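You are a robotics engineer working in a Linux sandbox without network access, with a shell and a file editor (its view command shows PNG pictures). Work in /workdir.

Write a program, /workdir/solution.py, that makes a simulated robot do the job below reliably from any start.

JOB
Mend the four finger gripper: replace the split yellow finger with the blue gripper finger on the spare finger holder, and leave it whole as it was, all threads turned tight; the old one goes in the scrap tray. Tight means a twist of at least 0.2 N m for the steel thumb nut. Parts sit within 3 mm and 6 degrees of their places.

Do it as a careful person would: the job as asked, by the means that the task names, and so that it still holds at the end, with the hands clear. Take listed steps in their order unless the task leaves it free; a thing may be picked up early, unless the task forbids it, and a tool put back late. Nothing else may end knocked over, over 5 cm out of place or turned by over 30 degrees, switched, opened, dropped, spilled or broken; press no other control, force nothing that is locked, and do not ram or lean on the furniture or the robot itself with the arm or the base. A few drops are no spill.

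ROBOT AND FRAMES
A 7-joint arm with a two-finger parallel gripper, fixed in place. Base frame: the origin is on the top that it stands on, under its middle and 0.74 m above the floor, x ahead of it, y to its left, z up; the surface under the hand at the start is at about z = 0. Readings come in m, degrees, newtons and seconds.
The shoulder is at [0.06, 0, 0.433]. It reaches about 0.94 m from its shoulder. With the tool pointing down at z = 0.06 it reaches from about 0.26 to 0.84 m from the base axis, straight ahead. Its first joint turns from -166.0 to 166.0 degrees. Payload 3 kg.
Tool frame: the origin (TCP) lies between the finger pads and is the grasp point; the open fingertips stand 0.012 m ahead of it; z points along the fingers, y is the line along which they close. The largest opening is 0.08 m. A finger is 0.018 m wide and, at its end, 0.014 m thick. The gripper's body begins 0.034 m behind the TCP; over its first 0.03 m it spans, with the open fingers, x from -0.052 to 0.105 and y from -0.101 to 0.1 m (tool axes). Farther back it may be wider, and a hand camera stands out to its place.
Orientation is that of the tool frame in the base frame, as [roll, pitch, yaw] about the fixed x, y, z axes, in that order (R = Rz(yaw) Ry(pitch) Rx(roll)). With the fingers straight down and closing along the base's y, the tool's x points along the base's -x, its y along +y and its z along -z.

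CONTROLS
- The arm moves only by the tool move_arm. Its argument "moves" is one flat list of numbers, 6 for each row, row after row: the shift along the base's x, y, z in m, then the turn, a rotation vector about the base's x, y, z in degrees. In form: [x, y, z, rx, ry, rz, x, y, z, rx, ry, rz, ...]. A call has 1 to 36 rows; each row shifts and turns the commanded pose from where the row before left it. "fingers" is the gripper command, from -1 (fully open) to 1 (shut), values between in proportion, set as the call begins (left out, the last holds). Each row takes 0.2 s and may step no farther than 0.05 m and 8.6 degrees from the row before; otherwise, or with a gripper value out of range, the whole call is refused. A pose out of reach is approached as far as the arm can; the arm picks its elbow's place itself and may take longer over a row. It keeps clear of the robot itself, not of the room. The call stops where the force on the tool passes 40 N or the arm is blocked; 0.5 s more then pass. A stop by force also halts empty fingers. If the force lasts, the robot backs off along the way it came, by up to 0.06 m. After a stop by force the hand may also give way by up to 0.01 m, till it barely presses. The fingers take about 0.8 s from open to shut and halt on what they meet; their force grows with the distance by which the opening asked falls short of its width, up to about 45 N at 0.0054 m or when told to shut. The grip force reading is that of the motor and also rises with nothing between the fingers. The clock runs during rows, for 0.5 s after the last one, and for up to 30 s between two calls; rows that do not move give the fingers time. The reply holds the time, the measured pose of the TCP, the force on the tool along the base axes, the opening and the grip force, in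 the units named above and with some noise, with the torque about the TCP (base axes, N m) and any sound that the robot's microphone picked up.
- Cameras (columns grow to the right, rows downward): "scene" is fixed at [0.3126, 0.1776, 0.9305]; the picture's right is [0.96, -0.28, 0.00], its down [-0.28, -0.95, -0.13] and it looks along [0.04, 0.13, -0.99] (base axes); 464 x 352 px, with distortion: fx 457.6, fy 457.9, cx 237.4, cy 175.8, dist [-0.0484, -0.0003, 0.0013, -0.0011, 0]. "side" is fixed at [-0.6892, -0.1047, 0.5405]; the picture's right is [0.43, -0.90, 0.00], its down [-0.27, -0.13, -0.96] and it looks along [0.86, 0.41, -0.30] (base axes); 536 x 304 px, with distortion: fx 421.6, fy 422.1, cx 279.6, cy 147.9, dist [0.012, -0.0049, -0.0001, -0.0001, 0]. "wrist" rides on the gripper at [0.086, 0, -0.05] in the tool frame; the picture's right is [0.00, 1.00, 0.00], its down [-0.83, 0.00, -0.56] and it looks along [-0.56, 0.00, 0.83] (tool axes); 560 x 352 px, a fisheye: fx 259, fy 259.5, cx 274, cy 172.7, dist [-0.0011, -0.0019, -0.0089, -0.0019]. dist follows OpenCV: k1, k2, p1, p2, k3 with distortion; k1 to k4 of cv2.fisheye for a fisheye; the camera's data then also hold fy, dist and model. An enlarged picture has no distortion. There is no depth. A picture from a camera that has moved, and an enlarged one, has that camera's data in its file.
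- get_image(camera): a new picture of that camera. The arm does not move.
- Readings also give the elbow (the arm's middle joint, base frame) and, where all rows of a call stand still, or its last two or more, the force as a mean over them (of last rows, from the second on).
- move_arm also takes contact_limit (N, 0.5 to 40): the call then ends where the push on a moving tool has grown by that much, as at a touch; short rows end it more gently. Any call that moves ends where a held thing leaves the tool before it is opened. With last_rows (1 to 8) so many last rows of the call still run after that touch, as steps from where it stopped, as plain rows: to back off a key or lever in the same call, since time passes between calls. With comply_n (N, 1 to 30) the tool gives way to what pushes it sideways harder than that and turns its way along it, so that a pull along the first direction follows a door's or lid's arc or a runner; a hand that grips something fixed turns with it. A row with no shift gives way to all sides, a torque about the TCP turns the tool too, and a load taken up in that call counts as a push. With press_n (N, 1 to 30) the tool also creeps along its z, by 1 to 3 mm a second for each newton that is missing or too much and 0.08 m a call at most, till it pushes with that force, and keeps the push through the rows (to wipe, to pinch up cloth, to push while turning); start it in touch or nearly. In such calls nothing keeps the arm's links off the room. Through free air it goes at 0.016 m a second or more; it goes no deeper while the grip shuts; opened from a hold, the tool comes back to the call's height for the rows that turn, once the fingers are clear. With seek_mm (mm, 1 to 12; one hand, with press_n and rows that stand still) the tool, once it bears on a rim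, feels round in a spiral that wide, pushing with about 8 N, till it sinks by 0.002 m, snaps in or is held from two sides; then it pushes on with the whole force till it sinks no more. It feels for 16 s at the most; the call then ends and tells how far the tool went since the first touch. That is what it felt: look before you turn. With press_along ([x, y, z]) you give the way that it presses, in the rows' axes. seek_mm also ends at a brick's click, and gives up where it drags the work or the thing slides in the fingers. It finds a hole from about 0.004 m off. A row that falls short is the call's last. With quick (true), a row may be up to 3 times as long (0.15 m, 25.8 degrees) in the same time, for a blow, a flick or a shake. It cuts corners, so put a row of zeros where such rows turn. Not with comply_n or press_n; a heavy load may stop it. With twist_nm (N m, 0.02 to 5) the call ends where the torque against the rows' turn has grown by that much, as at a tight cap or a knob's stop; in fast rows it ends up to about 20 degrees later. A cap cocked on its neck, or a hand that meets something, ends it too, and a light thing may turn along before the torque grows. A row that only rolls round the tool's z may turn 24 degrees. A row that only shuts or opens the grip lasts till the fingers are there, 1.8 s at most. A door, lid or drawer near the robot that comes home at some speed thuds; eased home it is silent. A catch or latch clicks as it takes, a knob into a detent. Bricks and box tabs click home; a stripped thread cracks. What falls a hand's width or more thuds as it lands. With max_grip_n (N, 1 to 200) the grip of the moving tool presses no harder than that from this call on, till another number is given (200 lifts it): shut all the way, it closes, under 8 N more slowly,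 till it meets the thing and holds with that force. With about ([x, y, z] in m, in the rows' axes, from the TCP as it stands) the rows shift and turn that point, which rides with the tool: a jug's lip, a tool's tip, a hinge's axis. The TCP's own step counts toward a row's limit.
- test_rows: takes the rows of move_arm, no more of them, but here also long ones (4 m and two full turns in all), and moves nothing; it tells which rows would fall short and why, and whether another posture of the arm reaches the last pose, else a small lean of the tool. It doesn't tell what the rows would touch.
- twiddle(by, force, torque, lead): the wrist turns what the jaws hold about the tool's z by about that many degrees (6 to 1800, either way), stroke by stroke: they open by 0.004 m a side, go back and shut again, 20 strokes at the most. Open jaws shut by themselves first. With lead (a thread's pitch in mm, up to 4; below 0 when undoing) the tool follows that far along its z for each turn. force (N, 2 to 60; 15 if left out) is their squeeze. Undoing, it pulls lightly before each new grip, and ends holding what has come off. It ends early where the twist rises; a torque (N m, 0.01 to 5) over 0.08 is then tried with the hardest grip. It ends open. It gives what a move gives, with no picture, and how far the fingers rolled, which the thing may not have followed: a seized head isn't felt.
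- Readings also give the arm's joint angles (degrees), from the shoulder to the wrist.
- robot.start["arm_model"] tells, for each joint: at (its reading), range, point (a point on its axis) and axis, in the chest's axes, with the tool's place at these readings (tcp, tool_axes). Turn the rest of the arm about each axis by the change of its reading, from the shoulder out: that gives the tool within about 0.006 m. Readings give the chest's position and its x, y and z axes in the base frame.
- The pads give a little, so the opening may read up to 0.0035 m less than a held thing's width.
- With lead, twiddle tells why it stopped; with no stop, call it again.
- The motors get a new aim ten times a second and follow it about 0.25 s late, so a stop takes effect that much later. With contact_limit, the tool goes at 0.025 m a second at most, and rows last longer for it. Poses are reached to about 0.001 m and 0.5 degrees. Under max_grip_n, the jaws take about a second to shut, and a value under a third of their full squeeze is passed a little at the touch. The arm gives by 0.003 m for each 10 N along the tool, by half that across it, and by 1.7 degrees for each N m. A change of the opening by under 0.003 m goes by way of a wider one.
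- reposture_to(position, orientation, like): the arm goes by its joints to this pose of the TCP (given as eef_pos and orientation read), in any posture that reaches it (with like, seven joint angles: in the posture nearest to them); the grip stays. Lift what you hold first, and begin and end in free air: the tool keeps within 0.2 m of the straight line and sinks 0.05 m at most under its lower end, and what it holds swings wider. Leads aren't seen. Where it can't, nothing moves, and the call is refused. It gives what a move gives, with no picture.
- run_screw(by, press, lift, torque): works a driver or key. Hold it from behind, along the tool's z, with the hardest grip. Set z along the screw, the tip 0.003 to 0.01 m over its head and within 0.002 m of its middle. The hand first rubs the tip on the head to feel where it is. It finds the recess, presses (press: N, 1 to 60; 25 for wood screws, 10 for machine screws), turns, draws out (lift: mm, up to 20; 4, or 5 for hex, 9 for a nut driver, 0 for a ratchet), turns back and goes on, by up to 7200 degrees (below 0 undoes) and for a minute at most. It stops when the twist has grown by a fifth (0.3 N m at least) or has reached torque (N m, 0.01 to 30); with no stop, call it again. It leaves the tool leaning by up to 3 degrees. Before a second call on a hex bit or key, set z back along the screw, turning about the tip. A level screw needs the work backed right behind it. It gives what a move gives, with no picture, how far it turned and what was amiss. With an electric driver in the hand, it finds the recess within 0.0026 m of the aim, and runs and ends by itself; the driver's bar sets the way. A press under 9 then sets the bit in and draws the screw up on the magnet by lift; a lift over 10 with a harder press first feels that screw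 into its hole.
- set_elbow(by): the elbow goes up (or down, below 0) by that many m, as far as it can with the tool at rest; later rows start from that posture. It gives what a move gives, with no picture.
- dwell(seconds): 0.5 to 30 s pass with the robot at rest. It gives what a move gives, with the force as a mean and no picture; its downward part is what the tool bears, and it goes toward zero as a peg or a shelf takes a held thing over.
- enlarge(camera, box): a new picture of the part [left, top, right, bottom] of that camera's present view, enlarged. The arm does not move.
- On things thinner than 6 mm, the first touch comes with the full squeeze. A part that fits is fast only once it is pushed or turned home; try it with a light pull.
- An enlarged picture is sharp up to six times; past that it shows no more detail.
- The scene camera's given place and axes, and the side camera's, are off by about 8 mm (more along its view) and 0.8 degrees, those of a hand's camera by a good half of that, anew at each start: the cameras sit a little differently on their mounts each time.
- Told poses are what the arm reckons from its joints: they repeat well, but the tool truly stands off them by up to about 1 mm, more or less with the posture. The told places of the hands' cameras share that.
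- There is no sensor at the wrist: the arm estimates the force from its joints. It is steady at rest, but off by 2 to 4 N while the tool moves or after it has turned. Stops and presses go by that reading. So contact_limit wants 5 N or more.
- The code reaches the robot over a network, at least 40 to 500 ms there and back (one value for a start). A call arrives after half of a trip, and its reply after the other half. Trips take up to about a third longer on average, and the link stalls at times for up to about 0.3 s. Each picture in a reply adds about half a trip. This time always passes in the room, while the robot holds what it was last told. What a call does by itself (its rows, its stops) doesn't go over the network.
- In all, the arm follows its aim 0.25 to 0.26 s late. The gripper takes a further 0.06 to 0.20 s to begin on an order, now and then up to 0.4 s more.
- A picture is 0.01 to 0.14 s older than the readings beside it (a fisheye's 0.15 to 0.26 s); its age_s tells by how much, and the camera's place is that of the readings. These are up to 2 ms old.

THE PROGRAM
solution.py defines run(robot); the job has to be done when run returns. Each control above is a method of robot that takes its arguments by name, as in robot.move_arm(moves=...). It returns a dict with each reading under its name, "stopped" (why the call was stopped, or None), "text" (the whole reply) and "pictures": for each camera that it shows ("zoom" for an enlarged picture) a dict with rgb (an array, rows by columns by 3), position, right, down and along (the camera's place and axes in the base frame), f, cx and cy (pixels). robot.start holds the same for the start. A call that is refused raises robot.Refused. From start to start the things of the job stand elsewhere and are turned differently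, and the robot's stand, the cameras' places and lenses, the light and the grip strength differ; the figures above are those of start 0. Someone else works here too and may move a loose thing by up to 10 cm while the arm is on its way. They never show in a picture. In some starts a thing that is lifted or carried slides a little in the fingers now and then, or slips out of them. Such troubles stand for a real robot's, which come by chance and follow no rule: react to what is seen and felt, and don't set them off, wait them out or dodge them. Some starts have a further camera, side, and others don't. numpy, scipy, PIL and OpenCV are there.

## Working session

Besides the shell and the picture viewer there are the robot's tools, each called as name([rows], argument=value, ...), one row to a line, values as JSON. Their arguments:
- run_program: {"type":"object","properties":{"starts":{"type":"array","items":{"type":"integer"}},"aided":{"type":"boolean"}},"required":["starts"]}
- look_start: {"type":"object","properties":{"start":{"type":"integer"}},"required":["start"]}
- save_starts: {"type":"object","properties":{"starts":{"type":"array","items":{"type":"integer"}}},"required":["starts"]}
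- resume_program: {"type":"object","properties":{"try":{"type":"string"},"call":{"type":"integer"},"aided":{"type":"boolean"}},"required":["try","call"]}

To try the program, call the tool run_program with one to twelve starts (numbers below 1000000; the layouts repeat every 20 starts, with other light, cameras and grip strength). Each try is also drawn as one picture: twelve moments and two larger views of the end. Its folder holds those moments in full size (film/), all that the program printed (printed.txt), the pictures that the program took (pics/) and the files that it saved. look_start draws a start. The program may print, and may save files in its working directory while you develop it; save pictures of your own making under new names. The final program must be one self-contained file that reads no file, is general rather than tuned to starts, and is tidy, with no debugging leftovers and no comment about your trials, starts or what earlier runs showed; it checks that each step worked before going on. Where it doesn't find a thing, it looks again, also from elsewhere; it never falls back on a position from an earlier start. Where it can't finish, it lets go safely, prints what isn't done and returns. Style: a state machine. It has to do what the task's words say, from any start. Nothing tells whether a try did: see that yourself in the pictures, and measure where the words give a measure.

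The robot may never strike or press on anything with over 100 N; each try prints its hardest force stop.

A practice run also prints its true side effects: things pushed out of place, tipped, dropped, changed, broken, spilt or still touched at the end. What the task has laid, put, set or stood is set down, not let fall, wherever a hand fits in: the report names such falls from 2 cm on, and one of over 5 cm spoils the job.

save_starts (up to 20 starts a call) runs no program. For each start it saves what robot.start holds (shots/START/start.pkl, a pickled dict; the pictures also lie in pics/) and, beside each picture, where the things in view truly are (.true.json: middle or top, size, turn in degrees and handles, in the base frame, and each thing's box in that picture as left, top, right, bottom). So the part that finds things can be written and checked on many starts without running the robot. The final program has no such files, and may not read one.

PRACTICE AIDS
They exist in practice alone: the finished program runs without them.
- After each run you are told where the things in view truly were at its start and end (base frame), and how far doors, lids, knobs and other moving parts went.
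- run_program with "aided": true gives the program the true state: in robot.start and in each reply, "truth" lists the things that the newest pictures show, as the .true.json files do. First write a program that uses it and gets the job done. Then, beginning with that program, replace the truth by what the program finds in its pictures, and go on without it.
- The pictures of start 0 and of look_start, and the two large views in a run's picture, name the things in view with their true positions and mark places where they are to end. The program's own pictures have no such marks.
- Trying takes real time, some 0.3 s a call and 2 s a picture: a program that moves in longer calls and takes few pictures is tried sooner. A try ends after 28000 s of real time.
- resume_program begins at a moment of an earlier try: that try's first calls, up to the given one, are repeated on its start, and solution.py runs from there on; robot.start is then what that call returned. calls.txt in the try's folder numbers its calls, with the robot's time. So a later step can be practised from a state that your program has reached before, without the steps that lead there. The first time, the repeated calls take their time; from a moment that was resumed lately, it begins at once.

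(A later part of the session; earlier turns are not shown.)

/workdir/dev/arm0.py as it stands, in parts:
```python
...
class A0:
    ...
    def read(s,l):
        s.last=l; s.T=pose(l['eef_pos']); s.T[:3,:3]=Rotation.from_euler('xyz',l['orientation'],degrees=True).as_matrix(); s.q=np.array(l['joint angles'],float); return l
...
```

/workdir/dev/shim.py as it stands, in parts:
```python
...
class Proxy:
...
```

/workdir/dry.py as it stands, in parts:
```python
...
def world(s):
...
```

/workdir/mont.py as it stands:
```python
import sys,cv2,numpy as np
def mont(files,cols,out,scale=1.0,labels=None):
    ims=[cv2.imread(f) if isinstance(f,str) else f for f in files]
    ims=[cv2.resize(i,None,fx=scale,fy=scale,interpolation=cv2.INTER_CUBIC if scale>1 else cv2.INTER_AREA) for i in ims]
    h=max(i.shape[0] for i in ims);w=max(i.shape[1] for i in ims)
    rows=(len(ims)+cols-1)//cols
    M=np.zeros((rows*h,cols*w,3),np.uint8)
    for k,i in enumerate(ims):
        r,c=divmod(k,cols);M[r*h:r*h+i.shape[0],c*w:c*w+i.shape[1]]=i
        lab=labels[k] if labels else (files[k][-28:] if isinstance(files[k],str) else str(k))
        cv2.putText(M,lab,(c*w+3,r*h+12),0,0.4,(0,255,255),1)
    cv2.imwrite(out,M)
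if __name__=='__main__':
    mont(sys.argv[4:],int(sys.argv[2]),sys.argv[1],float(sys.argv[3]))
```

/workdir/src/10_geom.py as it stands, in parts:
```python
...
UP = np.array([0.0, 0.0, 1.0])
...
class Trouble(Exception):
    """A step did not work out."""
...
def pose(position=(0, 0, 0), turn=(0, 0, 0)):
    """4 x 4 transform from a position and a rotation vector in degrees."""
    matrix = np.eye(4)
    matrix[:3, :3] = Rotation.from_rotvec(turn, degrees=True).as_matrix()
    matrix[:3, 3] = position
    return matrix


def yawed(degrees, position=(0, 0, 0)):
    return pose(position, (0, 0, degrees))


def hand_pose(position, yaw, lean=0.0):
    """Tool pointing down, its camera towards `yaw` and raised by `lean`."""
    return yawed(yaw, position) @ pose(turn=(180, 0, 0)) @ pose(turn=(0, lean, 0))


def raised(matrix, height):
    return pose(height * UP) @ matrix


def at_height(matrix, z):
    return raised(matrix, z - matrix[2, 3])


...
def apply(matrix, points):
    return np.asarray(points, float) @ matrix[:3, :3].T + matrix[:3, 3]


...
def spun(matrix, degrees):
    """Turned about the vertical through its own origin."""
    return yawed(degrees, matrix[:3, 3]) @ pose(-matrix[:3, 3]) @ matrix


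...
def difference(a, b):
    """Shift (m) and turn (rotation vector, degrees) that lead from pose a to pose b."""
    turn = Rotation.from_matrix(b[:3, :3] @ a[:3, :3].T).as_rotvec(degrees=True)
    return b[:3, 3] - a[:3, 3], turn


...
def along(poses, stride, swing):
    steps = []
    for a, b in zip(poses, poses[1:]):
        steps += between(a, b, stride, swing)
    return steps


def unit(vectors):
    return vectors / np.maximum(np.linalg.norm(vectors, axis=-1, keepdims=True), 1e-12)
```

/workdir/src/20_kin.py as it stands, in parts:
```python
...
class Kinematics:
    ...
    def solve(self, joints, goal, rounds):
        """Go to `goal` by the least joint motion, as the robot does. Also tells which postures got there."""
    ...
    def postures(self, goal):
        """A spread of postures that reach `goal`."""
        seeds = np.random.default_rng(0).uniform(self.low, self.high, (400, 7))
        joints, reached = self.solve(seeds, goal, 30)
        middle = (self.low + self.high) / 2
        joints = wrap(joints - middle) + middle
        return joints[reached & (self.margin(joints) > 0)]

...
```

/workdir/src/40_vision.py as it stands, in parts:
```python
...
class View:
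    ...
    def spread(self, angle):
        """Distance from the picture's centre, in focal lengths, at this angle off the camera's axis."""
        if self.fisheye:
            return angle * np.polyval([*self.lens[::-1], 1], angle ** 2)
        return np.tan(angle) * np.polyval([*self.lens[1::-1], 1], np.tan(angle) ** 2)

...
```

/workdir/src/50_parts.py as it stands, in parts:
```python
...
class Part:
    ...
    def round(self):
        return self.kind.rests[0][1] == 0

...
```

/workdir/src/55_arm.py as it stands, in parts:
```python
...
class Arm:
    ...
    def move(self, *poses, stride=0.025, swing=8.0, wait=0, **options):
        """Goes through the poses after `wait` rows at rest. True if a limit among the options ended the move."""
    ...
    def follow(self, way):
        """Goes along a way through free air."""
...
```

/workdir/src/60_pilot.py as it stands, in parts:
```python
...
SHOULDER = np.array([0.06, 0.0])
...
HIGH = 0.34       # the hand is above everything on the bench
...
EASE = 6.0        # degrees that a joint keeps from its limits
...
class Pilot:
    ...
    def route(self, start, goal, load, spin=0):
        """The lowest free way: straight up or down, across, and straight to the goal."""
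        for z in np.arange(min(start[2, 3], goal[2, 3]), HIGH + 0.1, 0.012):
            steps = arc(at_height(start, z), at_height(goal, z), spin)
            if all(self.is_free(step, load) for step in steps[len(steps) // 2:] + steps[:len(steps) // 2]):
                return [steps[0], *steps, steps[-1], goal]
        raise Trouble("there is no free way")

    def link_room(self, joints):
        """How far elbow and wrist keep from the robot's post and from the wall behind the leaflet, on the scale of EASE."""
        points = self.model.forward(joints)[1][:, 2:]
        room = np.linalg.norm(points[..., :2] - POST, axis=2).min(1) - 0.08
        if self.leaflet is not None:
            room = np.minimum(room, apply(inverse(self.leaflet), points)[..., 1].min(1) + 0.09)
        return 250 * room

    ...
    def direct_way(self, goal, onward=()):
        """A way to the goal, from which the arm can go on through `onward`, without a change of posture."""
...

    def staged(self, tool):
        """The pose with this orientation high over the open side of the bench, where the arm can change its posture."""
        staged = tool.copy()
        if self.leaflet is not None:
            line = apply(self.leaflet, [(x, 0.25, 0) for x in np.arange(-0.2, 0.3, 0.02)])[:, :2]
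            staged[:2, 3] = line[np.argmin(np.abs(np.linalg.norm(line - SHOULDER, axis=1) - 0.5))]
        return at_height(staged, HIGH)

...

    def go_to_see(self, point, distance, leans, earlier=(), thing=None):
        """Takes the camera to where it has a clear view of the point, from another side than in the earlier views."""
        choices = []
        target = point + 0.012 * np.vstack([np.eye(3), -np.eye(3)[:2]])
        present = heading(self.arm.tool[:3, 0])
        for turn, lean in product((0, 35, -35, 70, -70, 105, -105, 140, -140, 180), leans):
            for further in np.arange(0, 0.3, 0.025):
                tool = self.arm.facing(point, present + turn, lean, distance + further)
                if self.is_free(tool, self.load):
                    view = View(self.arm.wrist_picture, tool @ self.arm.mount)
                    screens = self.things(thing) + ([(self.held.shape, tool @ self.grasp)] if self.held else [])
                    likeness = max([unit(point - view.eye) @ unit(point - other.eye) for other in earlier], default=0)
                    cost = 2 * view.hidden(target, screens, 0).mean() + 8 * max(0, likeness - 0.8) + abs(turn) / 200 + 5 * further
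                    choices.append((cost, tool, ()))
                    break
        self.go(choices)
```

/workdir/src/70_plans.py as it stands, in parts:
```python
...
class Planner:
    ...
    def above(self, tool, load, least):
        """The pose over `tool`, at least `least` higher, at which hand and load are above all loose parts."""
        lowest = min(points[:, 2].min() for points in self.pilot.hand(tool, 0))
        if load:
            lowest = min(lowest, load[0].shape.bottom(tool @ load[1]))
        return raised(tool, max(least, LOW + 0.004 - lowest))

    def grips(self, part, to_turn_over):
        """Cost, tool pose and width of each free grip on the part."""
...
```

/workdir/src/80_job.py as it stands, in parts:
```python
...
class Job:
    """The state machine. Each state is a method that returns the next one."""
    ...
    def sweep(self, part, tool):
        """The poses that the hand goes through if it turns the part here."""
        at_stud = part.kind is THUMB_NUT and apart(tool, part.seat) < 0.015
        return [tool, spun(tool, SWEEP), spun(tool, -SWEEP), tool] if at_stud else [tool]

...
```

```bash
cd /workdir && cat src/65_eyes.py dev/shim.py build.py dry.py dev/ov.py
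```

```text
# ---------------------------------------------------------------- seeing the parts

class Eyes:
    """Keeps the places of the parts up to date, with the wrist camera."""

    def __init__(self, arm, pilot):
        self.arm, self.pilot = arm, pilot
        self.base = self.table_shade = self.map = None

    def overview(self, point, turn=0.0):
        """A wide view from high above the point, or from the nearest place that the arm reaches."""
        outward = point[:2] - SHOULDER
        point = np.r_[SHOULDER + unit(outward) * np.clip(np.linalg.norm(outward), 0.33, 0.62), 0]
        self.pilot.go([(abs(extra) / 90, self.arm.facing(point, heading(-outward) + turn + extra, 25, 0.45), ())
                       for extra in (0, 40, -40, 90, -90, 180)])
        return self.arm.look()

    def find_base(self):
        """Rough pose of the gripper and its split finger's slot, as the wrist camera sees them from above."""
        robot = self.arm.robot
        views = [View(picture) for picture in robot.start["pictures"].values()]
        for azimuth in (0, 60, -60, 120, -120, None):
            score, base, _ = max(map(find_gripper, views), key=lambda found: found[0])
            if score > 0.55:
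                view = self.overview(base[:3, 3])
                score, base, split = find_gripper(view)
                if score > 0.7:
                    return base, split, view
            if azimuth is not None:
                views = [self.overview(apply(yawed(azimuth), (0.5, 0, 0))), View(robot.get_image(camera="scene")["pictures"]["scene"])]
        raise Trouble("the gripper to be mended is nowhere to be seen")

    def map_bench(self, base, first):
        """Finds the table's shade, its bare places and the leaflet."""
        views = [first] + [self.overview(apply(base, (x, y, 0)), turn) for x, y, turn in
                           ((0.16, 0.08, -25), (0.1, -0.05, 20), (-0.12, -0.04, 0), (-0.1, 0.1, -25))]
        ring = apply(base, level(np.vstack([circle(radius, count=90) for radius in (0.12, 0.14, 0.16)]), 0))
        shades = np.vstack([sample(view.shades, view.project(ring)) for view in views])
        company = (np.linalg.norm(shades[:, None] - shades[None], axis=2) < 0.04)
        self.table_shade = np.median(shades[company[company.sum(1).argmax()]], 0)
        self.map = TableMap(base)
        for view in views:
            self.map.add(view, colours(view, self.table_shade)["table"])
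        self.pilot.leaflet = self.map.leaflet()
        return views

    def calibrate(self, base, group):
        """Exact pose of the gripper, and with it the true mount of the wrist camera, from views of the group all round."""
        views, centre = [], apply(base, (0, 0, 0.08))
        for lean in (35, 0, 20, 5):
            self.pilot.go_to_see(centre, 0.22, (lean,), views)
            views.append(self.arm.look())
        for doubt, camera_doubt in (((0.008, 0.008, 0.002, 0, 0, 4), (0.005, 0.8)), ((0.002, 0.002, 0.001, 0, 0, 1), (0.002, 0.4))):
            base, support = fit(group, base, views, doubt, camera_doubt=camera_doubt)
        if support < 0.55:
            raise Trouble("the gripper does not look as it should")
        self.arm.mount = inverse(self.arm.tool) @ views[-1].frame
        self.base = base

    def unsure(self, view, part):
        """Mask of the pixels where something else may hide the part or be taken for it."""
        others = [(other.shape, other.place) for other in self.pilot.parts if other is not part and other is not self.pilot.held
                  and not other.lost and (other.kind.colour == part.kind.colour or other.shape is FINGER)]
        others += view.screens + ([(self.pilot.held.shape, self.arm.tool @ self.pilot.grasp)] if self.pilot.held else [])
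        skip = view.paint(others, 1 + 0.002 * view.scale(self.base[:3, 3]))
        if part.kind.colour == "plain":
            skip |= view.paint([(BODY, self.base)], 2)
        if part.kind.colour == "blue":
            skip |= view.paint([(PORT, self.base)], 2)
        return skip

    def matcher(self, view, part):
        return Match(view, part.shape, colours(view, self.table_shade)[part.kind.colour], self.unsure(view, part))

    def watch(self, view):
        """Marks those loose parts as lost in whose place the view shows bare table. True if all are still there."""
        table = colours(view, self.table_shade)["table"]
        self.map.add(view, table)
        for part in self.pilot.parts:
            if not part.lost and part is not self.pilot.held and part.shape.bottom(part.place) < 0.02:
                if view.shows(view.project(part.shape.middle(part.place)), 10):
                    inside = ~grown(~view.paint([(part.shape, part.place)]), 2)
                    part.lost = inside.sum() > 20 and table[inside].mean() > 0.35
        return not any(part.lost for part in self.pilot.parts)

    def sightings(self, view, part):
        """Points at which the view shows a patch that could be the part, the likeliest first."""
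        mask = colours(view, self.table_shade)[part.kind.colour] & ~self.unsure(view, part)
        mask = ndimage.binary_opening(mask) & view.shows(np.dstack(np.indices(mask.shape)[::-1]))
        on_gripper, found = view.paint([(BODY_TOP, self.base)]), []
        for pixel, area in blobs(mask, 12)[:40]:
            height = part.shape.middle(SAME)[2] - part.shape.bottom(SAME)
            point = view.spot(pixel, height + BODY_Z * on_gripper[int(pixel[1]), int(pixel[0])])
            if np.linalg.norm(point[:2] - SHOULDER) > 0.82 or apply(inverse(self.pilot.leaflet), point)[1] < -0.01:
                continue
            if STAND.gap(np.array([point, view.spot(pixel, 0.1)])) > 0:
                usual = [view.paint([(part.shape, pose(point - part.shape.middle(rest)) @ rest)]).sum() for rest, _ in part.kind.rests]
                misfit = np.abs(np.log(area / (np.array(usual) + 1))).min()
                if misfit < 1.3:
                    found.append((misfit + (0 if part.place is None else 4 * np.linalg.norm(point[:2] - part.place[:2, 3])), point))
        return [point for _, point in sorted(found, key=lambda entry: entry[0])]

    def examine(self, part, point):
        """Looks at the point from two sides. True if the part lies there, in whatever way; its place is then known."""
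        size, views = np.linalg.norm(np.subtract(*part.shape.extent)) / 2, []
        for _ in range(2):
            self.pilot.go_to_see(point, 0.17 + size, (0, 20), views, part)
            views.append(self.arm.look(point[None], 1.2 * size + 0.025))
        score, place = self.recognise(part, point, views)
        if score > 1.0:
            part.place, part.lost = place, False
        return not part.lost

    def guesses(self, part, point, matches):
        """Poses that the part may have near the point: lying in any way on its patch, or on the way to its seat."""
        rays, guesses = [], []
        for match in matches:
            patches = blobs(ndimage.binary_opening(match.colour & match.judged, iterations=2), 30)[:4]
            if patches:
                near = match.view.project(point)
                pixel = max(patches, key=lambda patch: np.sqrt(patch[1]) - np.linalg.norm(patch[0] - near))[0]
                rays.append((match.view.eye, match.view.ray(pixel)))
        if len(rays) == len(matches):
            middle = crossing_of(rays)
            for rest, period in part.kind.rests:
                for yaw in np.arange(0, max(period, 1), 15):
                    place = pose(middle - part.shape.middle(yawed(yaw) @ rest)) @ yawed(yaw) @ rest
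                    bottom = part.shape.bottom(place)
                    guesses.append(raised(place, self.support_under(part, place) - bottom))
        if part.seat is not None and np.linalg.norm(point[:2] - part.seat[:2, 3]) < 0.04:
            for rise, pitch in product(np.arange(0, part.kind.entries[0], 0.005), (0,) if part.round else (0, -6, 6, -12, 12)):
                guesses.append(raised(part.seat, rise) @ pose(turn=(0, pitch, 0)))
        return guesses

    def support_under(self, part, place):
        """Height of what lies beneath the part's middle."""
        column = level(part.shape.middle(place)[None, :2], *np.arange(0.0795, 0, -0.001))
        flat = [(shape, at) for shape, at in self.pilot.things(part) if shape in (BODY, PLATE, TRAY)]
        return next((round(point[2] + 0.0005, 3) for point in column
                     if any(shape.gap(apply(inverse(at), point[None])) < 0 for shape, at in flat)), 0.0)

    def recognise(self, part, point, views):
        """Score (up to 2) and pose of the best match of the part's colour and edges in the views."""
        matches = [self.matcher(view, part) for view in views]

        def colour_score(place):
            return np.mean([match(place) for match in matches])

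        scored = sorted(((colour_score(place), place) for place in self.guesses(part, point, matches)), key=lambda entry: -entry[0])
        best = (0.0, None)
        for score, place in scored[:14]:
            if score < max(0.15, scored[0][0] - 0.25):
                break
            place = climb(colour_score, place, 0.003, 0)[1]
            loose = 6 if part.shape.bottom(place) > 0.02 else 1.5
            place, support = fit([(part.shape, SAME)], place, views, (0.003, 0.003, 0.0005 * loose, loose, loose, 9), self.pilot.things(part))
            best = max(best, (support + colour_score(place), place), key=lambda entry: entry[0])
        return best

    def confirm(self, part):
        """A close look at a part near its known place. True if it is there; the place is then corrected."""
        view = self.arm.look(apply(part.place, part.shape.vertices), 0.015)
        loose = 1.0 * (part.shape.bottom(part.place) > 0.02)
        place, support = fit([(part.shape, SAME)], part.place, [view], (0.003, 0.003, 0.001 * loose, loose, loose, 4), self.pilot.things(part))
        match = self.matcher(view, part)(place)
        part.lost = support < 0.35 or support + match < 0.9
        if not part.lost:
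            part.place = place
        return not part.lost

    def locate_in_hand(self, view):
        """Corrects the pose of the held part in the jaws."""
        part, tool = self.pilot.held, self.arm.tool
        screens = [(shape, inverse(tool) @ place) for shape, place in self.pilot.things()]
        for doubt in ((0.002, 0.0007, 0.002, 1.5, 4, 2), (0.005, 0.001, 0.006, 3, 14, 4)):
            shift, support = fit([(part.shape, self.pilot.grasp)], SAME, [view.relative_to(tool)], doubt, screens)
            if support > 0.5:
                self.pilot.grasp = shift @ self.pilot.grasp
                return
        raise Trouble(f"the {part.name} does not sit in the jaws as it should")

    def locate_seat(self, view):
        """The held part's seat, as this view shows the gripper."""
        part = self.pilot.held
        group = [(shape, place) for shape, place in self.pilot.things() if shape in (BODY, STUD, PLATE) and place[2, 3] + shape.extent[1][2] > 0.05]
        screens = [thing for thing in self.pilot.things() if not any(thing[1] is place for _, place in group)]
        group = [(shape, inverse(part.seat) @ place) for shape, place in group]
        seat, support = fit(group, part.seat, [view], (0.002, 0.002, 0.0007, 0, 0, 0.7), screens + [(part.shape, self.arm.tool @ self.pilot.grasp)])
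        if support < 0.4:
            raise Trouble(f"the seat of the {part.name} does not look as it should")
        return seat


# ======== development shim
import pickle, time, base64, traceback, sys
np.set_printoptions(precision=4,suppress=True,linewidth=200)
class Proxy:
    def __init__(s,r): s.__dict__.update(r=r,n=0,t=0,last=None,pic=0,truth={},log=open('moves.txt','w'))
    def __getattr__(s,k):
        a=getattr(s.r,k)
        if k in('start','Refused'): return a
        def f(**kw):
            r=a(**kw); s.__dict__['n']+=1
            for t in r.get('truth') or []: pass
            if r.get('truth'): s.__dict__['truth']=r['truth']
            if 't' in r and 'eef_pos' in r:
                s.__dict__['t']=r['t']; s.__dict__['last']=r
                snd=[x for x in r['text'].split('\n') if 'sound' in x or 'hear' in x or 'micro' in x]
                print(s.n,r['t'],k,len(kw.get('moves',[]))//6,{a:b for a,b in kw.items() if a not in('moves','like')},r['eef_pos'],r['orientation'],'F',r['wrist_force'],'T',r['ft_torque'],'op',r['opening'],r['grasp_force'],'j',r['joint angles'],(r['stopped'] or '')[:70],snd or '',file=s.log,flush=True)
                if snd: print('   sound',s.n,snd)
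            return r
        return f
def mm(x): return np.round(np.asarray(x)*1000,1)
def show(P): return '%s yaw %.1f tilt %.1f'%(mm(P[:3,3]),heading(P[:3,0]),tilt_of(P))
PX=None; SAVE=[]
_look=Arm.look
def look(self,*a,**k):
    v=_look(self,*a,**k); v.tool=self.tool; v.n=PX.n; v.opening=self.opening
    if KEEP: pickle.dump(dict(v.__dict__,screens=None),open('v%04d.pkl'%PX.n,'wb'))
    return v
Arm.look=look
_fit=fit
def fit(parts,place,views,doubt,screens=(),camera_doubt=(0,0)):
    P,q=_fit(parts,place,views,doubt,screens,camera_doubt); who=sys._getframe(1).f_code.co_name
    if who!='recognise':
        c=parts[0][1][:3,3] if who=='locate_in_hand' else np.zeros(3)
        print('   fit',who,[v.n for v in views],'q %.2f'%q,mm(apply(P,c)-apply(place,c)),np.round(difference(place,P)[1],1))
    return P,q
_rec=Eyes.recognise
def rec(self,part,point,views):
    q,P=_rec(self,part,point,views); print('   recognise',part.name,[v.n for v in views],mm(point),'%.2f'%q,P is not None and show(P)); return q,P
Eyes.recognise=rec
_rep=Arm.reposture
def rep(self,goal,j):
    r=_rep(self,goal,j); print('   reposture',j.round(),r); return r
Arm.reposture=rep
def snapshot(job,name):
    def enc(o):
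        if isinstance(o,Shape): return ('G',next(k for k,v in globals().items() if v is o))
        if isinstance(o,Kind): return ('G',next(k for k,v in globals().items() if v is o))
        if isinstance(o,(list,tuple)): return ('L' if isinstance(o,list) else 'T',[enc(x) for x in o])
        if isinstance(o,Proxy): return ('R',)
        if isinstance(o,View): return ('V',None)
        if isinstance(o,TableMap): return ('M',o.base,o.votes.astype(np.float16))
        if isinstance(o,(Job,Arm,Pilot,Eyes,Planner,Part,Kinematics)):
            if id(o) in seen: return ('S',id(o))
            seen.add(id(o)); return ('O',type(o).__name__,id(o),{k:enc(v) for k,v in o.__dict__.items() if k!='views'})
        if isinstance(o,dict) and 'rgb' in o: return ('V',dict(o,rgb=np.zeros(o['rgb'].shape[:2]+(1,),bool)))
        return ('V',o)
    seen=set(); import zlib; open('s%04d_%s.snap'%(PX.n,name),'wb').write(zlib.compress(pickle.dumps(enc(job))))
def restore(data):
    import zlib; made={}
    def dec(e):
        k=e[0]
        if k=='G': return globals()[e[1]]
        if k in'LT': return (list if k=='L' else tuple)(dec(x) for x in e[1])
        if k=='R': return PX
        if k=='V': return e[1]
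        if k=='M': m=TableMap(e[1]); m.votes=e[2].astype(float); return m
        if k=='S': return made[e[1]]
        o=object.__new__(globals()[e[1]]); made[e[2]]=o
        for a,b in e[3].items(): o.__dict__[a]=dec(b)
        return o
    j=dec(pickle.loads(zlib.decompress(data))); j.views=[]; return j
class Halt(Exception): pass
def traced(name):
    f=getattr(Job,name)
    def g(self):
        snapshot(self,name)
        p=self.part
        if name not in('choose',): print('[%d t%.0f cpu%.0f] %s %s'%(PX.n,PX.t,time.process_time(),name,(p.name if p and name not in('search','inspect','finish') else '')), ('-> '+show(self.target)) if name in('set_down','insert') else '')
        if HALT(self,name): raise Halt()
        return f(self)
    g.__name__=name; setattr(Job,name,g)
for n in 'survey choose search reach loosen lift carry set_down insert tighten release recover inspect finish give_up'.split(): traced(n)
def run(robot):
    global PX
    PX=Proxy(robot)
    try:
        if SNAP:
            job=restore(base64.b64decode(SNAP)); PX.__dict__['n']=SNAP_N; PATCH(job); job.run(getattr(job,SNAP_STATE))
        else:
            job=Job(PX); job.run(job.survey)
    except Halt: print('halted')
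    except Exception: traceback.print_exc(file=sys.stdout)
KEEP=True; SNAP=None
HALT=lambda job,name: False
PATCH=lambda job: None
"""build.py [final] | [extra=file] [snap=path] [code=...]"""
import sys,glob,base64,os
s=''.join(open(f).read() for f in sorted(glob.glob('src/*.py')))
a=dict(x.split('=',1) if '=' in x else (x,1) for x in sys.argv[1:])
if 'final' not in a:
    s+=open('dev/shim.py').read()
    if 'snap' in a:
        f=glob.glob(a['snap']+'*.snap'); f.sort(key=os.path.getmtime); f=f[-1]; n,st=os.path.basename(f)[1:-5].split('_',1)
        s+='SNAP=%r; SNAP_N=%d; SNAP_STATE=%r\n'%(base64.b64encode(open(f,'rb').read()).decode(),int(n),st); print(f,int(n),st)
    if 'extra' in a: s+=open(a['extra']).read()
    if 'code' in a: s+=a['code']+'\n'
open('solution.py','w').write(s); compile(s,'solution.py','exec')
exec(open('dev/ov.py').read())
import traceback
class Fake:
    class Refused(Exception): pass
    def __init__(s,st):
        s.start=st; s.k=Kinematics(st); s.q=np.array(st['joint angles'],float)[None]; s.T=s.k.forward(s.q)[0][0]; s.op=0.08; s.n=0; s.job=None; s.worst=99; s.reps=0; s.mingap=9
    def reply(s,stop=None):
        T=s.k.forward(s.q)[0][0]; s.n+=1
        return dict(eef_pos=T[:3,3],orientation=Rotation.from_matrix(T[:3,:3]).as_euler('xyz',degrees=True),opening=s.op,wrist_force=[0,0,0],ft_torque=[0,0,0],stopped=stop,**{'joint angles':s.q[0]})
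    def move_arm(s,moves,fingers=None,contact_limit=None,twist_nm=None,**kw):
        if fingers is not None: s.op=s.job.width if fingers==1 else 0.04*(1-fingers)
        for r in np.reshape(moves,(-1,6)):
            assert np.linalg.norm(r[:3])<=0.05 and np.linalg.norm(r[3:])<=8.6,r
            N=pose(s.T[:3,3]+r[:3],r[3:])@pose(-s.T[:3,3])@s.T; p=s.job.pilot.held
            if p and contact_limit and r[2]<0:
                P=N@s.job.pilot.grasp
                floor=(p.seat[2,3]+THREAD*(p.kind is THUMB_NUT)) if apart(P,p.seat)<0.01 else P[2,3]-p.shape.bottom(P)+TRAY_FLOOR*(p is s.job.scrap)
                if P[2,3]<floor-0.0005: return s.reply('as was asked')
            s.T=N
            if np.abs(r).max()>0:
                q,_=s.k.solve(s.q,s.T,3); s.q=np.clip(q,s.k.low,s.k.high); s.worst=min(s.worst,s.k.margin(s.q)[0])
        return s.reply()
    def dwell(s,seconds): return s.reply()
    def reposture_to(s,position,orientation,like):
        s.q=np.array(like)[None]; s.T=s.k.forward(s.q)[0][0]; s.reps+=1
        if V: print('   reposture',np.round(like))
        return s.reply()
def world(s):
    st=L(f'shots/{s}/start.pkl'); th=truth(s); B=true_base(s); R=Fake(st); job=Job(R); R.job=job; e=job.eyes; job.arm.note(R.reply()); job.arm.aim=job.arm.tool
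    sp=[(k[1],t['yaw']) for k,t in th.items() if k[0]=='blue gripper finger' and k[1][2]<0.06][0]; tr=[(k[1],t['yaw']) for k,t in th.items() if k[0]=='mend scrap'][0]
    lf=[(k[1],t['yaw']) for k,t in th.items() if k[0]=='gripper leaflet']
    LF=yawed(lf[0][1]+180,(*lf[0][0][:2],0))@pose((0,0.0965,0)) if lf else B@pose((0,-0.13,0))
    SP=yawed(sp[1],(*sp[0][:2],0)); TR=yawed(tr[1],(*tr[0][:2],0))
    def map_bench(base,view):
        e.map=TableMap(B); P=e.map.points; Q=apply(inverse(B),P); ok=(Q[...,1]<0.225)&(apply(inverse(LF),P)[...,1]>0)&~((P[...,0]<0.165)&(np.abs(P[...,1])<0.24))
        for T,x,y in((B,.1,.03),(B,.06,.06),(SP,.02,.02),(TR,.08,.06),(B@pose((-.24,.1,0)),.035,.035)): ok&=~(np.abs(apply(inverse(T),P)[...,:2])<(x,y)).all(-1)
        e.map.votes=ok*2.; job.pilot.leaflet=LF; return []
    def cal(base,g): e.base=B
    e.find_base=lambda:(e.overview(B[:3,3]) or B,SLOTS[1],None); e.map_bench=map_bench; e.calibrate=cal; job.arm.look=lambda *a:None
    e.watch=lambda v:True; e.confirm=lambda p:True; e.locate_in_hand=lambda v:None; e.locate_seat=lambda v:job.pilot.held.seat
    job.survey(); job.tray.place,job.tray.lost=TR,False; job.parts[1].place,job.parts[1].lost=SP,False
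    def search():
        p=next(p for p in job.parts if p.lost); t=tilt_of(p.place); p.lost=False
        if t<30: P=levelled(p.place)
        else: P=pose(turn=unit(np.cross(p.place[:3,2],UP))*(t-90))@p.place; P[:3,3]=p.place[:3,3]
        p.place=raised(P,-p.shape.bottom(P)); return job.choose
    job.search=search
    def loosen():
        m=job.arm.aim; [job.stroke(m,1) for _ in range(3)]; job.arm.move(raised(m,THREAD)); job.part.threaded=False; job.part.place=raised(job.part.place,THREAD); return job.lift
    def tighten():
        m=job.arm.aim; [job.stroke(m,-1) for _ in range(3)]; job.part.tight=True; job.part.place=job.part.seat; return job.release
    job.loosen,job.tighten,job.inspect=loosen,tighten,lambda:job.finish
    return job,R,B
def drive(job,R,B):
    state=job.choose; picks=0; bad=[]
    while state:
        name=state.__name__; t=time.time()
        try: state=state()
        except Trouble as tr:
            bad.append((name,job.part.name,str(tr))); state=job.recover if len(bad)<3 else None
        picks+=name=='lift'
        if V and name in('reach','carry'):
            T=inverse(B)@job.arm.tool; print('%-6s %-20s uv %s yaw %4.0f lean %3.0f  j %s %.1fs'%(name,job.part.name,np.round(T[:3,3],3),heading(T[:3,0]),np.degrees(np.arcsin(T[2,0])),job.arm.joints.round(),time.time()-t))
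    return picks,bad
if __name__=='__main__':
    S=[int(a) for a in sys.argv[1:]] or range(20); V=len(S)==1
    for s in S:
        t=time.time(); job,R,B=world(s); picks,bad=drive(job,R,B); print(s,'picks',picks,'reps',R.reps,'margin %.0f'%R.worst,'cpu %.0f'%(time.time()-t),bad,flush=True)
import pickle,glob,sys,time,json
from mont import mont
for f in sorted(glob.glob('src/*.py')): exec(open(f).read())
np.set_printoptions(precision=4,suppress=True,linewidth=200)
L=lambda f:pickle.load(open(f,'rb'))
def truth(s):
    th={}
    for f in sorted(glob.glob(f'shots/{s%20}/pics/*.true.json')):
        for t in json.load(open(f))['things']:
            th[(t['name'],tuple(t.get('centre',t.get('top'))))]=t
    return th
def true_base(s): return yawed(45,[np.array(k[1]) for k in truth(s) if k[0]=='retainer plate'][0]*[1,1,0])
def draw(v,things,screens=(),k=2,wire=(),crop=None):
    im=cv2.resize(np.ascontiguousarray(v.rgb[...,::-1]),None,fx=k,fy=k,interpolation=cv2.INTER_CUBIC)
    if things:
        P,T=visible_edges(v,things,screens)
        for p in v.project(P): cv2.circle(im,tuple(int(x) for x in np.round(((p+0.5)*k-0.5)*8)),8,(255,0,255),-1,cv2.LINE_AA,3)
    for sh,pl in wire:
        for c in sh.corners:
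            h=cv2.convexHull(np.round((v.project(apply(pl,c))+0.5)*k).astype(np.int32)); cv2.polylines(im,[h],True,(0,255,255),1,cv2.LINE_AA)
    if crop:
        c=((v.project(P).min(0)+v.project(P).max(0))/2*k).astype(int); x,y=np.clip(c-crop//2,0,np.maximum(np.array(im.shape[1::-1])-crop,0)); im=im[y:y+crop,x:x+crop]
    return im
def classes(m):
    im=np.zeros(m['table'].shape+(3,),np.uint8)
    for n,c in dict(table=(60,140,60),blue=(255,100,0),red=(0,0,255),yellow=(0,220,255),plain=(140,140,140)).items(): im[m[n]]=c
    return im
def LV(f):
    v=object.__new__(View); v.__dict__.update(L(f)); v.screens=jaws(v.tool,v.opening); return v
def SN(path):
    src=open('dev/shim.py').read(); g=globals(); g['PX']=None
    exec(src[src.index('def restore'):src.index('class Halt')],g)
    return restore(open(sorted(glob.glob(path+'*.snap'))[-1],'rb').read())
```

View /workdir/start0/pics/000_scene.png

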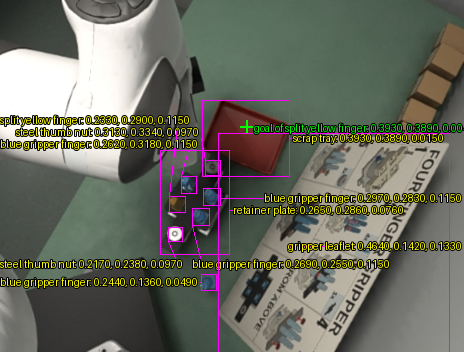

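View /workdir/start0/pics/000_side.png

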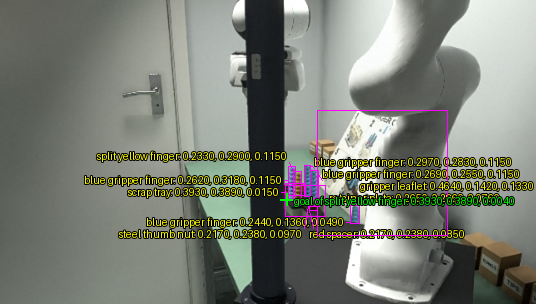

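```bash
cd /workdir && python3 - <<'E'
s=open('src/60_pilot.py').read()
a=s.index('    def staged(self, tool):'); b=s.index('    def go_to_see(')
s=s[:a]+'''    def stages(self, tool):
        """Poses high over the open side of the bench, where the arm can change its posture: like `tool`, or tipped outward."""
        spot = tool[:2, 3]
        if self.leaflet is not None:
            line = apply(self.leaflet, [(x, 0.25, 0) for x in np.arange(-0.2, 0.3, 0.02)])[:, :2]
            spot = line[np.argmin(np.abs(np.linalg.norm(line - SHOULDER, axis=1) - 0.5))]
        axis = np.cross(unit(np.r_[spot - SHOULDER, 0]), UP)
        return [pose((*spot, HIGH), tip * axis) @ pose(-tool[:3, 3]) @ tool for tip in (0, 25, 45)]

    def postures_for(self, goal, onward=()):
        """Stages and postures from which the goal and `onward` are reached, the best first."""
        options = []
        for stage in self.stages(goal):
            if len(joints := self.model.postures(stage)):
                ease = self.ease(joints, [stage, *self.route(stage, goal, self.load), *onward])
                for share in np.linspace(0.1, 0.9, 9):
                    ease = np.minimum(ease, self.link_room(self.arm.joints + share * (joints - self.arm.joints)) + EASE)
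                costs = 0.01 * np.abs(joints - self.arm.joints).max(1) - np.minimum(ease, 18)
                options += [(costs[i], stage, joints[i]) for i in np.flatnonzero(ease > EASE)]
                if ease.max() > 15:
                    break
        return [option[1:] for option in sorted(options, key=lambda option: option[0])]

    def withdraw(self):
        """Goes to a stage, or failing that straight up."""
        way = next(filter(None, map(self.direct_way, self.stages(self.arm.tool))), None)
        self.arm.follow(way or [at_height(self.arm.tool, HIGH)])

    def go(self, choices):
        """Goes to the first of the choices (cost, goal, onward poses, ...) that the arm can manage, and returns that choice.

        A change of posture counts as a further cost.
        """
        tries = [(choice[0] + extra, extra, choice) for choice in choices for extra in (0.0, 1.2)]
        for _, reposture, choice in sorted(tries, key=lambda entry: entry[0]):
            goal, onward = choice[1:3]
            if not reposture:
                if way := self.direct_way(goal, onward):
                    self.arm.follow(way)
                    return choice
            elif postures := self.postures_for(goal, onward):
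                self.withdraw()
                if any(self.arm.reposture(stage, joints) for stage, joints in postures[:6]):
                    self.arm.follow(self.route(self.arm.tool, goal, self.load))
                    return choice
        raise Trouble("the arm has no way to get there")

'''+s[b:]
open('src/60_pilot.py','w').write(s)
E
timeout 550 python3 dry.py 0
```

```text
reach  far thumb nut        uv [ 0.068 -0.     0.105] yaw -180 lean  17  j [ 57.  27.  -4. 138.   8.  32.   1.] 0.3s
carry  far thumb nut        uv [0.125 0.125 0.134] yaw -180 lean  17  j [ 65.  31.   0. 123.   8.  43.  13.] 0.3s
reach  near thumb nut       uv [0.125 0.125 0.133] yaw -180 lean  17  j [ 65.  31.   0. 122.   8.  43.  13.] 3.9s
reach  near thumb nut       uv [0.125 0.125 0.21 ] yaw -180 lean  17  j [ 65.  21.  -0. 124.   7.  51.  14.] 3.7s
reach  near thumb nut       uv [0.125 0.125 0.22 ] yaw -180 lean  17  j [ 65.  20.  -0. 124.   7.  53.  14.] 3.7s
0 picks 1 reps 0 margin 24 cpu 12 [('reach', 'near thumb nut', 'the arm has no way to get there'), ('reach', 'near thumb nut', 'the arm has no way to get there'), ('reach', 'near thumb nut', 'the arm has no way to get there')]
```

```bash
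cd /workdir && cat > t17.py <<'E'
exec(open('dry.py').read().split("if __name__")[0]); V=False
s=int(sys.argv[1]); job,R,B=world(s); p=job.pilot; pl=job.planner
nut=[x for x in job.parts if x.name=='near thumb nut'][0]; print('stud radius',np.linalg.norm(nut.seat[:2,3]-SHOULDER))
g=list(pl.grips(nut,False)); print([(round(c,2),np.round(np.degrees(np.arcsin(t[2,0])))) for c,t,w in g])
tool=g[0][1]; hover=pl.above(tool,None,0.06)
for name,T in (('grip',tool),('hover',hover)):
    J=p.model.postures(T); e=p.ease(J,[T,*job.sweep(nut,tool),hover]); o=np.argsort(-e)[:5]; print(name); print(np.c_[J[o],e[o]].round())
J=J[e>6]
for tip,st in zip((0,25,45),p.stages(hover)):
    way=p.route(hover,st,None); print('tip',tip,'z',way[0][2,3],p.ease(J,[hover,*way]).round())
    q=J[:1]
    for step in along([hover,*way],0.02,6.5):
        q,ok=p.model.solve(q,step,2); print(step[:3,3].round(3),q.round(),ok,p.link_room(q).round()) if tip==45 else 0
E
python3 t17.py 0
```

```text
stud radius 0.28500392555101256
[(np.float64(0.41), np.float64(17.0)), (np.float64(1.46), np.float64(35.0))]
grip
[[  -5.   28.   43.  160. -140.   23.  -53.    9.]
 [  -5.   28.   43.  160. -140.   23.  -53.    9.]
 [  -4.   27.   42.  160. -141.   23.  -52.    8.]
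 [  -3.   27.   42.  160. -141.   22.  -52.    8.]
 [   8.   24.   33.  158. -145.   19.  -43.    0.]]
hover
[[  -5.    9.   47.  162. -135.    7.  -49.    8.]
 [   5.    8.   38.  162. -138.    6.  -45.    2.]
 [  12.    7.   32.  161. -140.    5.  -41.   -2.]
 [ -16.  -38.  108.  169.  120.   26.  114.  -19.]
 [ -53.   44.   77.  171. -119.   39.  -91.  -29.]]
tip 0 z 0.18930700241406107 [-99.]
tip 25 z 0.20130700241406108 [-99.]
tip 45 z 0.20130700241406108 [-99.]
[0.217 0.238 0.183] [[  -6.    3.   49.  163. -135.    2.  -48.]] [ True] [37.]
[0.217 0.238 0.201] [[  -5.   -3.   49.  162. -135.   -4.  -46.]] [ True] [42.]
[0.217 0.238 0.201] [[  -5.   -3.   49.  162. -135.   -4.  -46.]] [ True] [42.]
[0.222 0.25  0.201] [[   4.   -1.   44.  160. -149.   -1.  -27.]] [False] [40.]
[0.227 0.263 0.201] [[   8.   -0.   44.  158. -158.    2.  -15.]] [False] [40.]
[0.232 0.276 0.201] [[   9.    0.   45.  158. -163.    5.   -8.]] [False] [39.]
[0.238 0.291 0.201] [[  10.    1.   46.  157. -165.    9.   -4.]] [ True] [39.]
[0.243 0.305 0.201] [[  10.    2.   46.  157. -166.   12.   -3.]] [ True] [38.]
[0.249 0.321 0.201] [[  10.    4.   47.  156. -167.   16.   -2.]] [ True] [37.]
[0.255 0.337 0.201] [[  11.    6.   47.  155. -167.   20.   -2.]] [ True] [36.]
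[0.261 0.354 0.201] [[  11.    8.   47.  154. -167.   24.   -3.]] [ True] [34.]
[0.267 0.372 0.201] [[  12.   10.   46.  153. -167.   29.   -3.]] [ True] [32.]
[0.273 0.391 0.201] [[  12.   13.   46.  152. -167.   33.   -4.]] [ True] [31.]
[0.276 0.401 0.201] [[  13.   15.   46.  151. -167.   35.   -5.]] [ True] [30.]
[0.279 0.411 0.201] [[  13.   16.   46.  150. -168.   37.   -5.]] [ True] [29.]
[0.282 0.421 0.201] [[  14.   18.   45.  149. -168.   39.   -6.]] [ True] [28.]
[0.285 0.431 0.201] [[  14.   19.   45.  148. -168.   41.   -6.]] [ True] [27.]
[0.288 0.442 0.201] [[  15.   21.   45.  147. -169.   43.   -7.]] [ True] [27.]
[0.292 0.453 0.201] [[  16.   23.   44.  146. -169.   45.   -7.]] [ True] [26.]
[0.292 0.453 0.201] [[  16.   23.   44.  146. -169.   45.   -7.]] [ True] [26.]
[0.292 0.453 0.221] [[  15.   19.   46.  146. -168.   42.   -5.]] [ True] [28.]
[0.292 0.453 0.241] [[  13.   14.   48.  146. -167.   39.   -3.]] [ True] [30.]
[0.292 0.453 0.261] [[  13.   10.   50.  146. -167.   35.   -1.]] [ True] [33.]
[0.292 0.453 0.281] [[  12.    5.   51.  146. -167.   32.    2.]] [ True] [36.]
[0.292 0.453 0.3  ] [[  11.    1.   52.  146. -168.   28.    6.]] [ True] [39.]
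[0.292 0.453 0.32 ] [[  12.   -3.   52.  145. -169.   24.   10.]] [ True] [42.]
[0.292 0.453 0.34 ] [[  12.   -7.   52.  144. -171.   20.   14.]] [ True] [43.]
```

```bash
cd /workdir && cat > dev/x1.py <<'E'

def run(robot):
    global PX
    PX=Proxy(robot); job=Job(PX); arm=job.arm; M=job.pilot.model
    B=yawed(45,(0.265,0.286,0)); stud=apply(B,(-0.068,0,0.0995))
    def trace(name,poses,n=3):
        print(name); steps=along([arm.aim,*poses],0.02,6.5)
        for i in range(0,len(steps),n):
            q=arm.joints[None]
            for s in steps[i:i+n]: q,ok=M.solve(q,s,3)
            t=PX.t; arm.move(*steps[i:i+n]); d=difference(arm.tool,arm.aim)
            print('  ',arm.tool[:3,3].round(3),'real',arm.joints.round(),'model',q[0].round(),'err %.1f %.1f'%(1000*np.linalg.norm(d[0]),np.linalg.norm(d[1])),'dt %.1f'%(PX.t-t))
    def hop(T,like):
        q,ok=M.solve(np.array([like],float),T,20); t=PX.t; r=arm.reposture(T,q[0]); print('hop',r,'real',arm.joints.round(),'dt %.1f'%(PX.t-t))
    arm.spread(0.04)
    G=hand_pose(stud,45,17); H=raised(G,0.06)
    S=hand_pose(apply(B,(-0.05,0.12,0.3)),45,45)
    hop(S,[0,0,50,150,-145,20,-30])
    try:
        trace('in',[hand_pose(apply(B,(-0.075,0.1,0.2)),45,30),hand_pose(apply(B,(-0.075,0.0,0.17)),45,20),H])
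        trace('down',[G],2)
        for i in range(2): trace('sweep',[spun(G,30),spun(G,-30),G],5)
        trace('up',[raised(G,0.035)],2)
        P=hand_pose(apply(B,(-0.07,0.17,0.135)),45,17)
        trace('park',[P,at_height(P,0.04),P])
        trace('back',[raised(G,0.035)])
        trace('rise',[raised(G,0.2)],2)
        trace('out',[hand_pose(apply(B,(0.068,0,0.3)),45,0)])
    except Trouble as e: print(e)
E
python3 build.py extra=dev/x1.py
```

```text
(no output)
```

run_program(starts=[0])

```text
start 0: the program ran to its end; ended at 48 s after 36 calls; force stops 0; side effects: none; picture: runs/022_start0/film.png
truly, at the start (base frame, m): blue gripper finger middle [0.262, 0.318, 0.115], turned 135.0 degrees; blue gripper finger middle [0.244, 0.136, 0.049], turned -9.0 degrees; blue gripper finger middle [0.297, 0.283, 0.115], turned -45.0 degrees; blue gripper finger middle [0.269, 0.255, 0.115], turned -45.0 degrees; retainer plate middle [0.265, 0.286, 0.076], turned -135.0 degrees; red spacer middle [0.217, 0.238, 0.085], turned -135.0 degrees; steel thumb nut middle [0.313, 0.334, 0.097], turned -135.0 degrees; steel thumb nut middle [0.217, 0.238, 0.097], turned -135.0 degrees; split yellow finger middle [0.233, 0.29, 0.115], turned 135.0 degrees; mend scrap top [0.393, 0.389, 0.004], turned 142.0 degrees; scrap tray middle [0.393, 0.389, 0.015], turned 142.0 degrees; gripper leaflet middle [0.464, 0.142, 0.133], turned -138.0 degrees
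truly, at the end (base frame, m): blue gripper finger middle [0.262, 0.318, 0.115], turned 135.0 degrees; blue gripper finger middle [0.244, 0.136, 0.049], turned -9.0 degrees; blue gripper finger middle [0.297, 0.283, 0.115], turned -45.0 degrees; blue gripper finger middle [0.269, 0.255, 0.115], turned -45.0 degrees; retainer plate middle [0.265, 0.286, 0.076], turned -135.0 degrees; red spacer middle [0.217, 0.238, 0.085], turned -135.0 degrees; steel thumb nut middle [0.313, 0.334, 0.097], turned -135.0 degrees; steel thumb nut middle [0.217, 0.238, 0.097], turned -135.0 degrees; split yellow finger middle [0.233, 0.29, 0.115], turned 135.0 degrees; mend scrap top [0.393, 0.389, 0.004], turned 142.0 degrees; gripper leaflet middle [0.464, 0.142, 0.133], turned -138.0 degrees; scrap tray middle [0.393, 0.389, 0.015], turned 142.0 degrees; spare finger holder middle [0.025, 0.187, 0.007], turned -135.0 degrees
25.   23.  -55.] model [  -4.   23.   54.  162. -125.   23.  -55.] err 0.9 0.4 dt 1.3
   [0.134 0.318 0.135] real [   4.   27.   57.  159. -115.   29.  -56.] model [   5.   27.   56.  159. -116.   28.  -55.] err 1.6 0.3 dt 1.2
   [0.095 0.357 0.136] real [  13.   32.   59.  155. -107.   34.  -56.] model [  13.   32.   59.  155. -108.   34.  -56.] err 0.8 0.3 dt 1.3
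   [0.095 0.357 0.077] real [  20.   44.   49.  150. -119.   41.  -50.] model [  20.   44.   49.  150. -120.   41.  -50.] err 0.8 0.2 dt 1.2
   [0.095 0.357 0.059] real [  21.   48.   47.  149. -122.   43.  -49.] model [  22.   48.   46.  149. -123.   42.  -48.] err 0.7 0.2 dt 1.3
   [0.095 0.356 0.116] real [  16.   36.   55.  154. -112.   36.  -53.] model [  15.   36.   55.  154. -112.   37.  -53.] err 0.7 0.2 dt 1.2
   [0.095 0.357 0.135] real [  14.   31.   58.  155. -108.   34.  -55.] model [  13.   31.   58.  155. -108.   33.  -55.] err 0.6 0.2 dt 0.9
back
   [0.135 0.316 0.135] real [   4.   27.   57.  160. -116.   28.  -55.] model [   5.   27.   56.  159. -116.   28.  -55.] err 1.1 0.2 dt 1.2
   [0.176 0.278 0.135] real [  -4.   23.   54.  162. -125.   23.  -55.] model [  -4.   23.   54.  162. -125.   23.  -56.] err 0.6 0.2 dt 1.3
   [0.217 0.238 0.135] real [ -12.   20.   50.  162. -135.   18.  -56.] model [ -12.   21.   50.  162. -135.   18.  -56.] err 0.6 0.2 dt 1.2
rise
   [0.216 0.239 0.171] real [ -14.    8.   56.  163. -132.    7.  -53.] model [ -15.    8.   56.  163. -132.    7.  -53.] err 1.3 0.2 dt 1.1
   [0.217 0.238 0.208] real [ -10.   -5.   56.  162. -138.   -6.  -40.] model [ -11.   -5.   57.  161. -140.   -6.  -38.] err 0.5 0.2 dt 1.0
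   [0.216 0.238 0.245] real [  -1.  -15.   48.  161. -140.  -16.  -35.] model [   1.  -13.   46.  160. -144.  -15.  -31.] err 1.3 0.3 dt 1.2
   [0.216 0.238 0.282] real [   3.  -22.   44.  159. -144.  -24.  -30.] model [   0.  -22.   45.  159. -140.  -25.  -34.] err 0.9 0.2 dt 1.0
   [0.216 0.238 0.299] real [   3.  -25.   43.  158. -144.  -28.  -30.] model [   3.  -25.   42.  158. -144.  -28.  -30.] err 0.9 0.3 dt 0.9
out
   [0.258 0.28  0.299] real [ -30.  -10.   80.  140. -164.  -33.   -8.] model [ -32.  -12.   81.  140. -160.  -33.  -11.] err 0.8 0.3 dt 1.2
   [0.259 0.28  0.298] real [ -32.  -10.   82.  140. -164.  -32.   -8.] model [ -75.  -22.  118.  124. -152.  -46.  -19.] err 56.8 7.7 dt 0.9
   [0.266 0.288 0.298] real [ -43.   -9.   92.  138. -164.  -33.   -8.] model [ -79.  -28.  120.  119. -149.  -51.  -21.] err 65.8 10.1 dt 0.8
```

```bash
cd /workdir && head -24 runs/022_start0/printed.txt
```

```text
   reposture [  23.  -37.   59.  161. -139.   -5.    2.] True
hop True real [  24.  -37.   57.  161. -136.   -4.   -3.] dt 4.1
in
   [0.143 0.32  0.25 ] real [  19.  -25.   60.  162. -136.    1.   -6.] model [  18.  -25.   61.  162. -137.    1.   -6.] err 0.6 0.2 dt 1.2
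   [0.14  0.304 0.2  ] real [   4.  -10.   71.  163. -134.    8.  -15.] model [   4.   -9.   70.  163. -133.    9.  -17.] err 0.9 0.5 dt 1.3
   [0.176 0.269 0.185] real [  -4.   -2.   66.  164. -143.    9.  -21.] model [  -5.   -2.   66.  164. -143.    9.  -21.] err 0.6 0.2 dt 1.2
   [0.212 0.233 0.17 ] real [ -10.    6.   56.  163. -146.    8.  -35.] model [ -11.    6.   56.  164. -145.    8.  -36.] err 0.3 0.3 dt 1.3
   [0.216 0.238 0.16 ] real [  -6.   11.   48.  162. -136.    9.  -50.] model [  -7.   11.   48.  162. -135.    9.  -50.] err 0.4 0.0 dt 0.8
down
   [0.216 0.238 0.129] real [  -7.   21.   46.  161. -138.   18.  -53.] model [  -5.   20.   45.  161. -138.   17.  -52.] err 0.8 0.2 dt 1.1
   [0.216 0.239 0.1  ] real [  -5.   30.   42.  160. -141.   25.  -53.] model [  -5.   30.   42.  159. -141.   25.  -54.] err 1.1 0.2 dt 1.0
sweep
   [0.217 0.238 0.1  ] real [  -3.   31.   38.  155. -154.   14.  -72.] model [  -2.   30.   37.  155. -155.   13.  -71.] err 0.9 0.3 dt 1.6
   [0.216 0.238 0.099] real [  -7.   30.   44.  160. -141.   25.  -54.] model [  -7.   30.   44.  160. -140.   25.  -55.] err 1.2 0.3 dt 1.7
   [0.216 0.238 0.1  ] real [  -7.   31.   48.  162. -124.   34.  -37.] model [  -8.   31.   49.  162. -124.   34.  -37.] err 1.0 0.1 dt 1.6
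   [0.216 0.238 0.1  ] real [  -7.   30.   44.  160. -140.   26.  -55.] model [  -7.   30.   43.  160. -141.   25.  -55.] err 1.1 0.3 dt 1.7
sweep
   [0.217 0.238 0.099] real [  -5.   32.   38.  155. -153.   14.  -75.] model [  -3.   31.   38.  155. -154.   14.  -73.] err 0.3 0.1 dt 1.6
   [0.217 0.238 0.1  ] real [  -9.   31.   45.  160. -140.   26.  -57.] model [  -9.   31.   45.  160. -140.   26.  -57.] err 0.7 0.3 dt 1.7
   [0.216 0.238 0.1  ] real [ -10.   32.   50.  162. -124.   36.  -39.] model [ -10.   32.   50.  162. -124.   36.  -38.] err 1.3 0.2 dt 1.6
   [0.217 0.238 0.1  ] real [  -9.   31.   45.  160. -139.   26.  -57.] model [  -9.   31.   45.  160. -140.   26.  -57.] err 0.6 0.2 dt 1.7
up
   [0.216 0.238 0.134] real [ -11.   21.   50.  162. -135.   18.  -56.] model [ -12.   21.   50.  162. -135.   18.  -56.] err 0.9 0.3 dt 1.1
park
```

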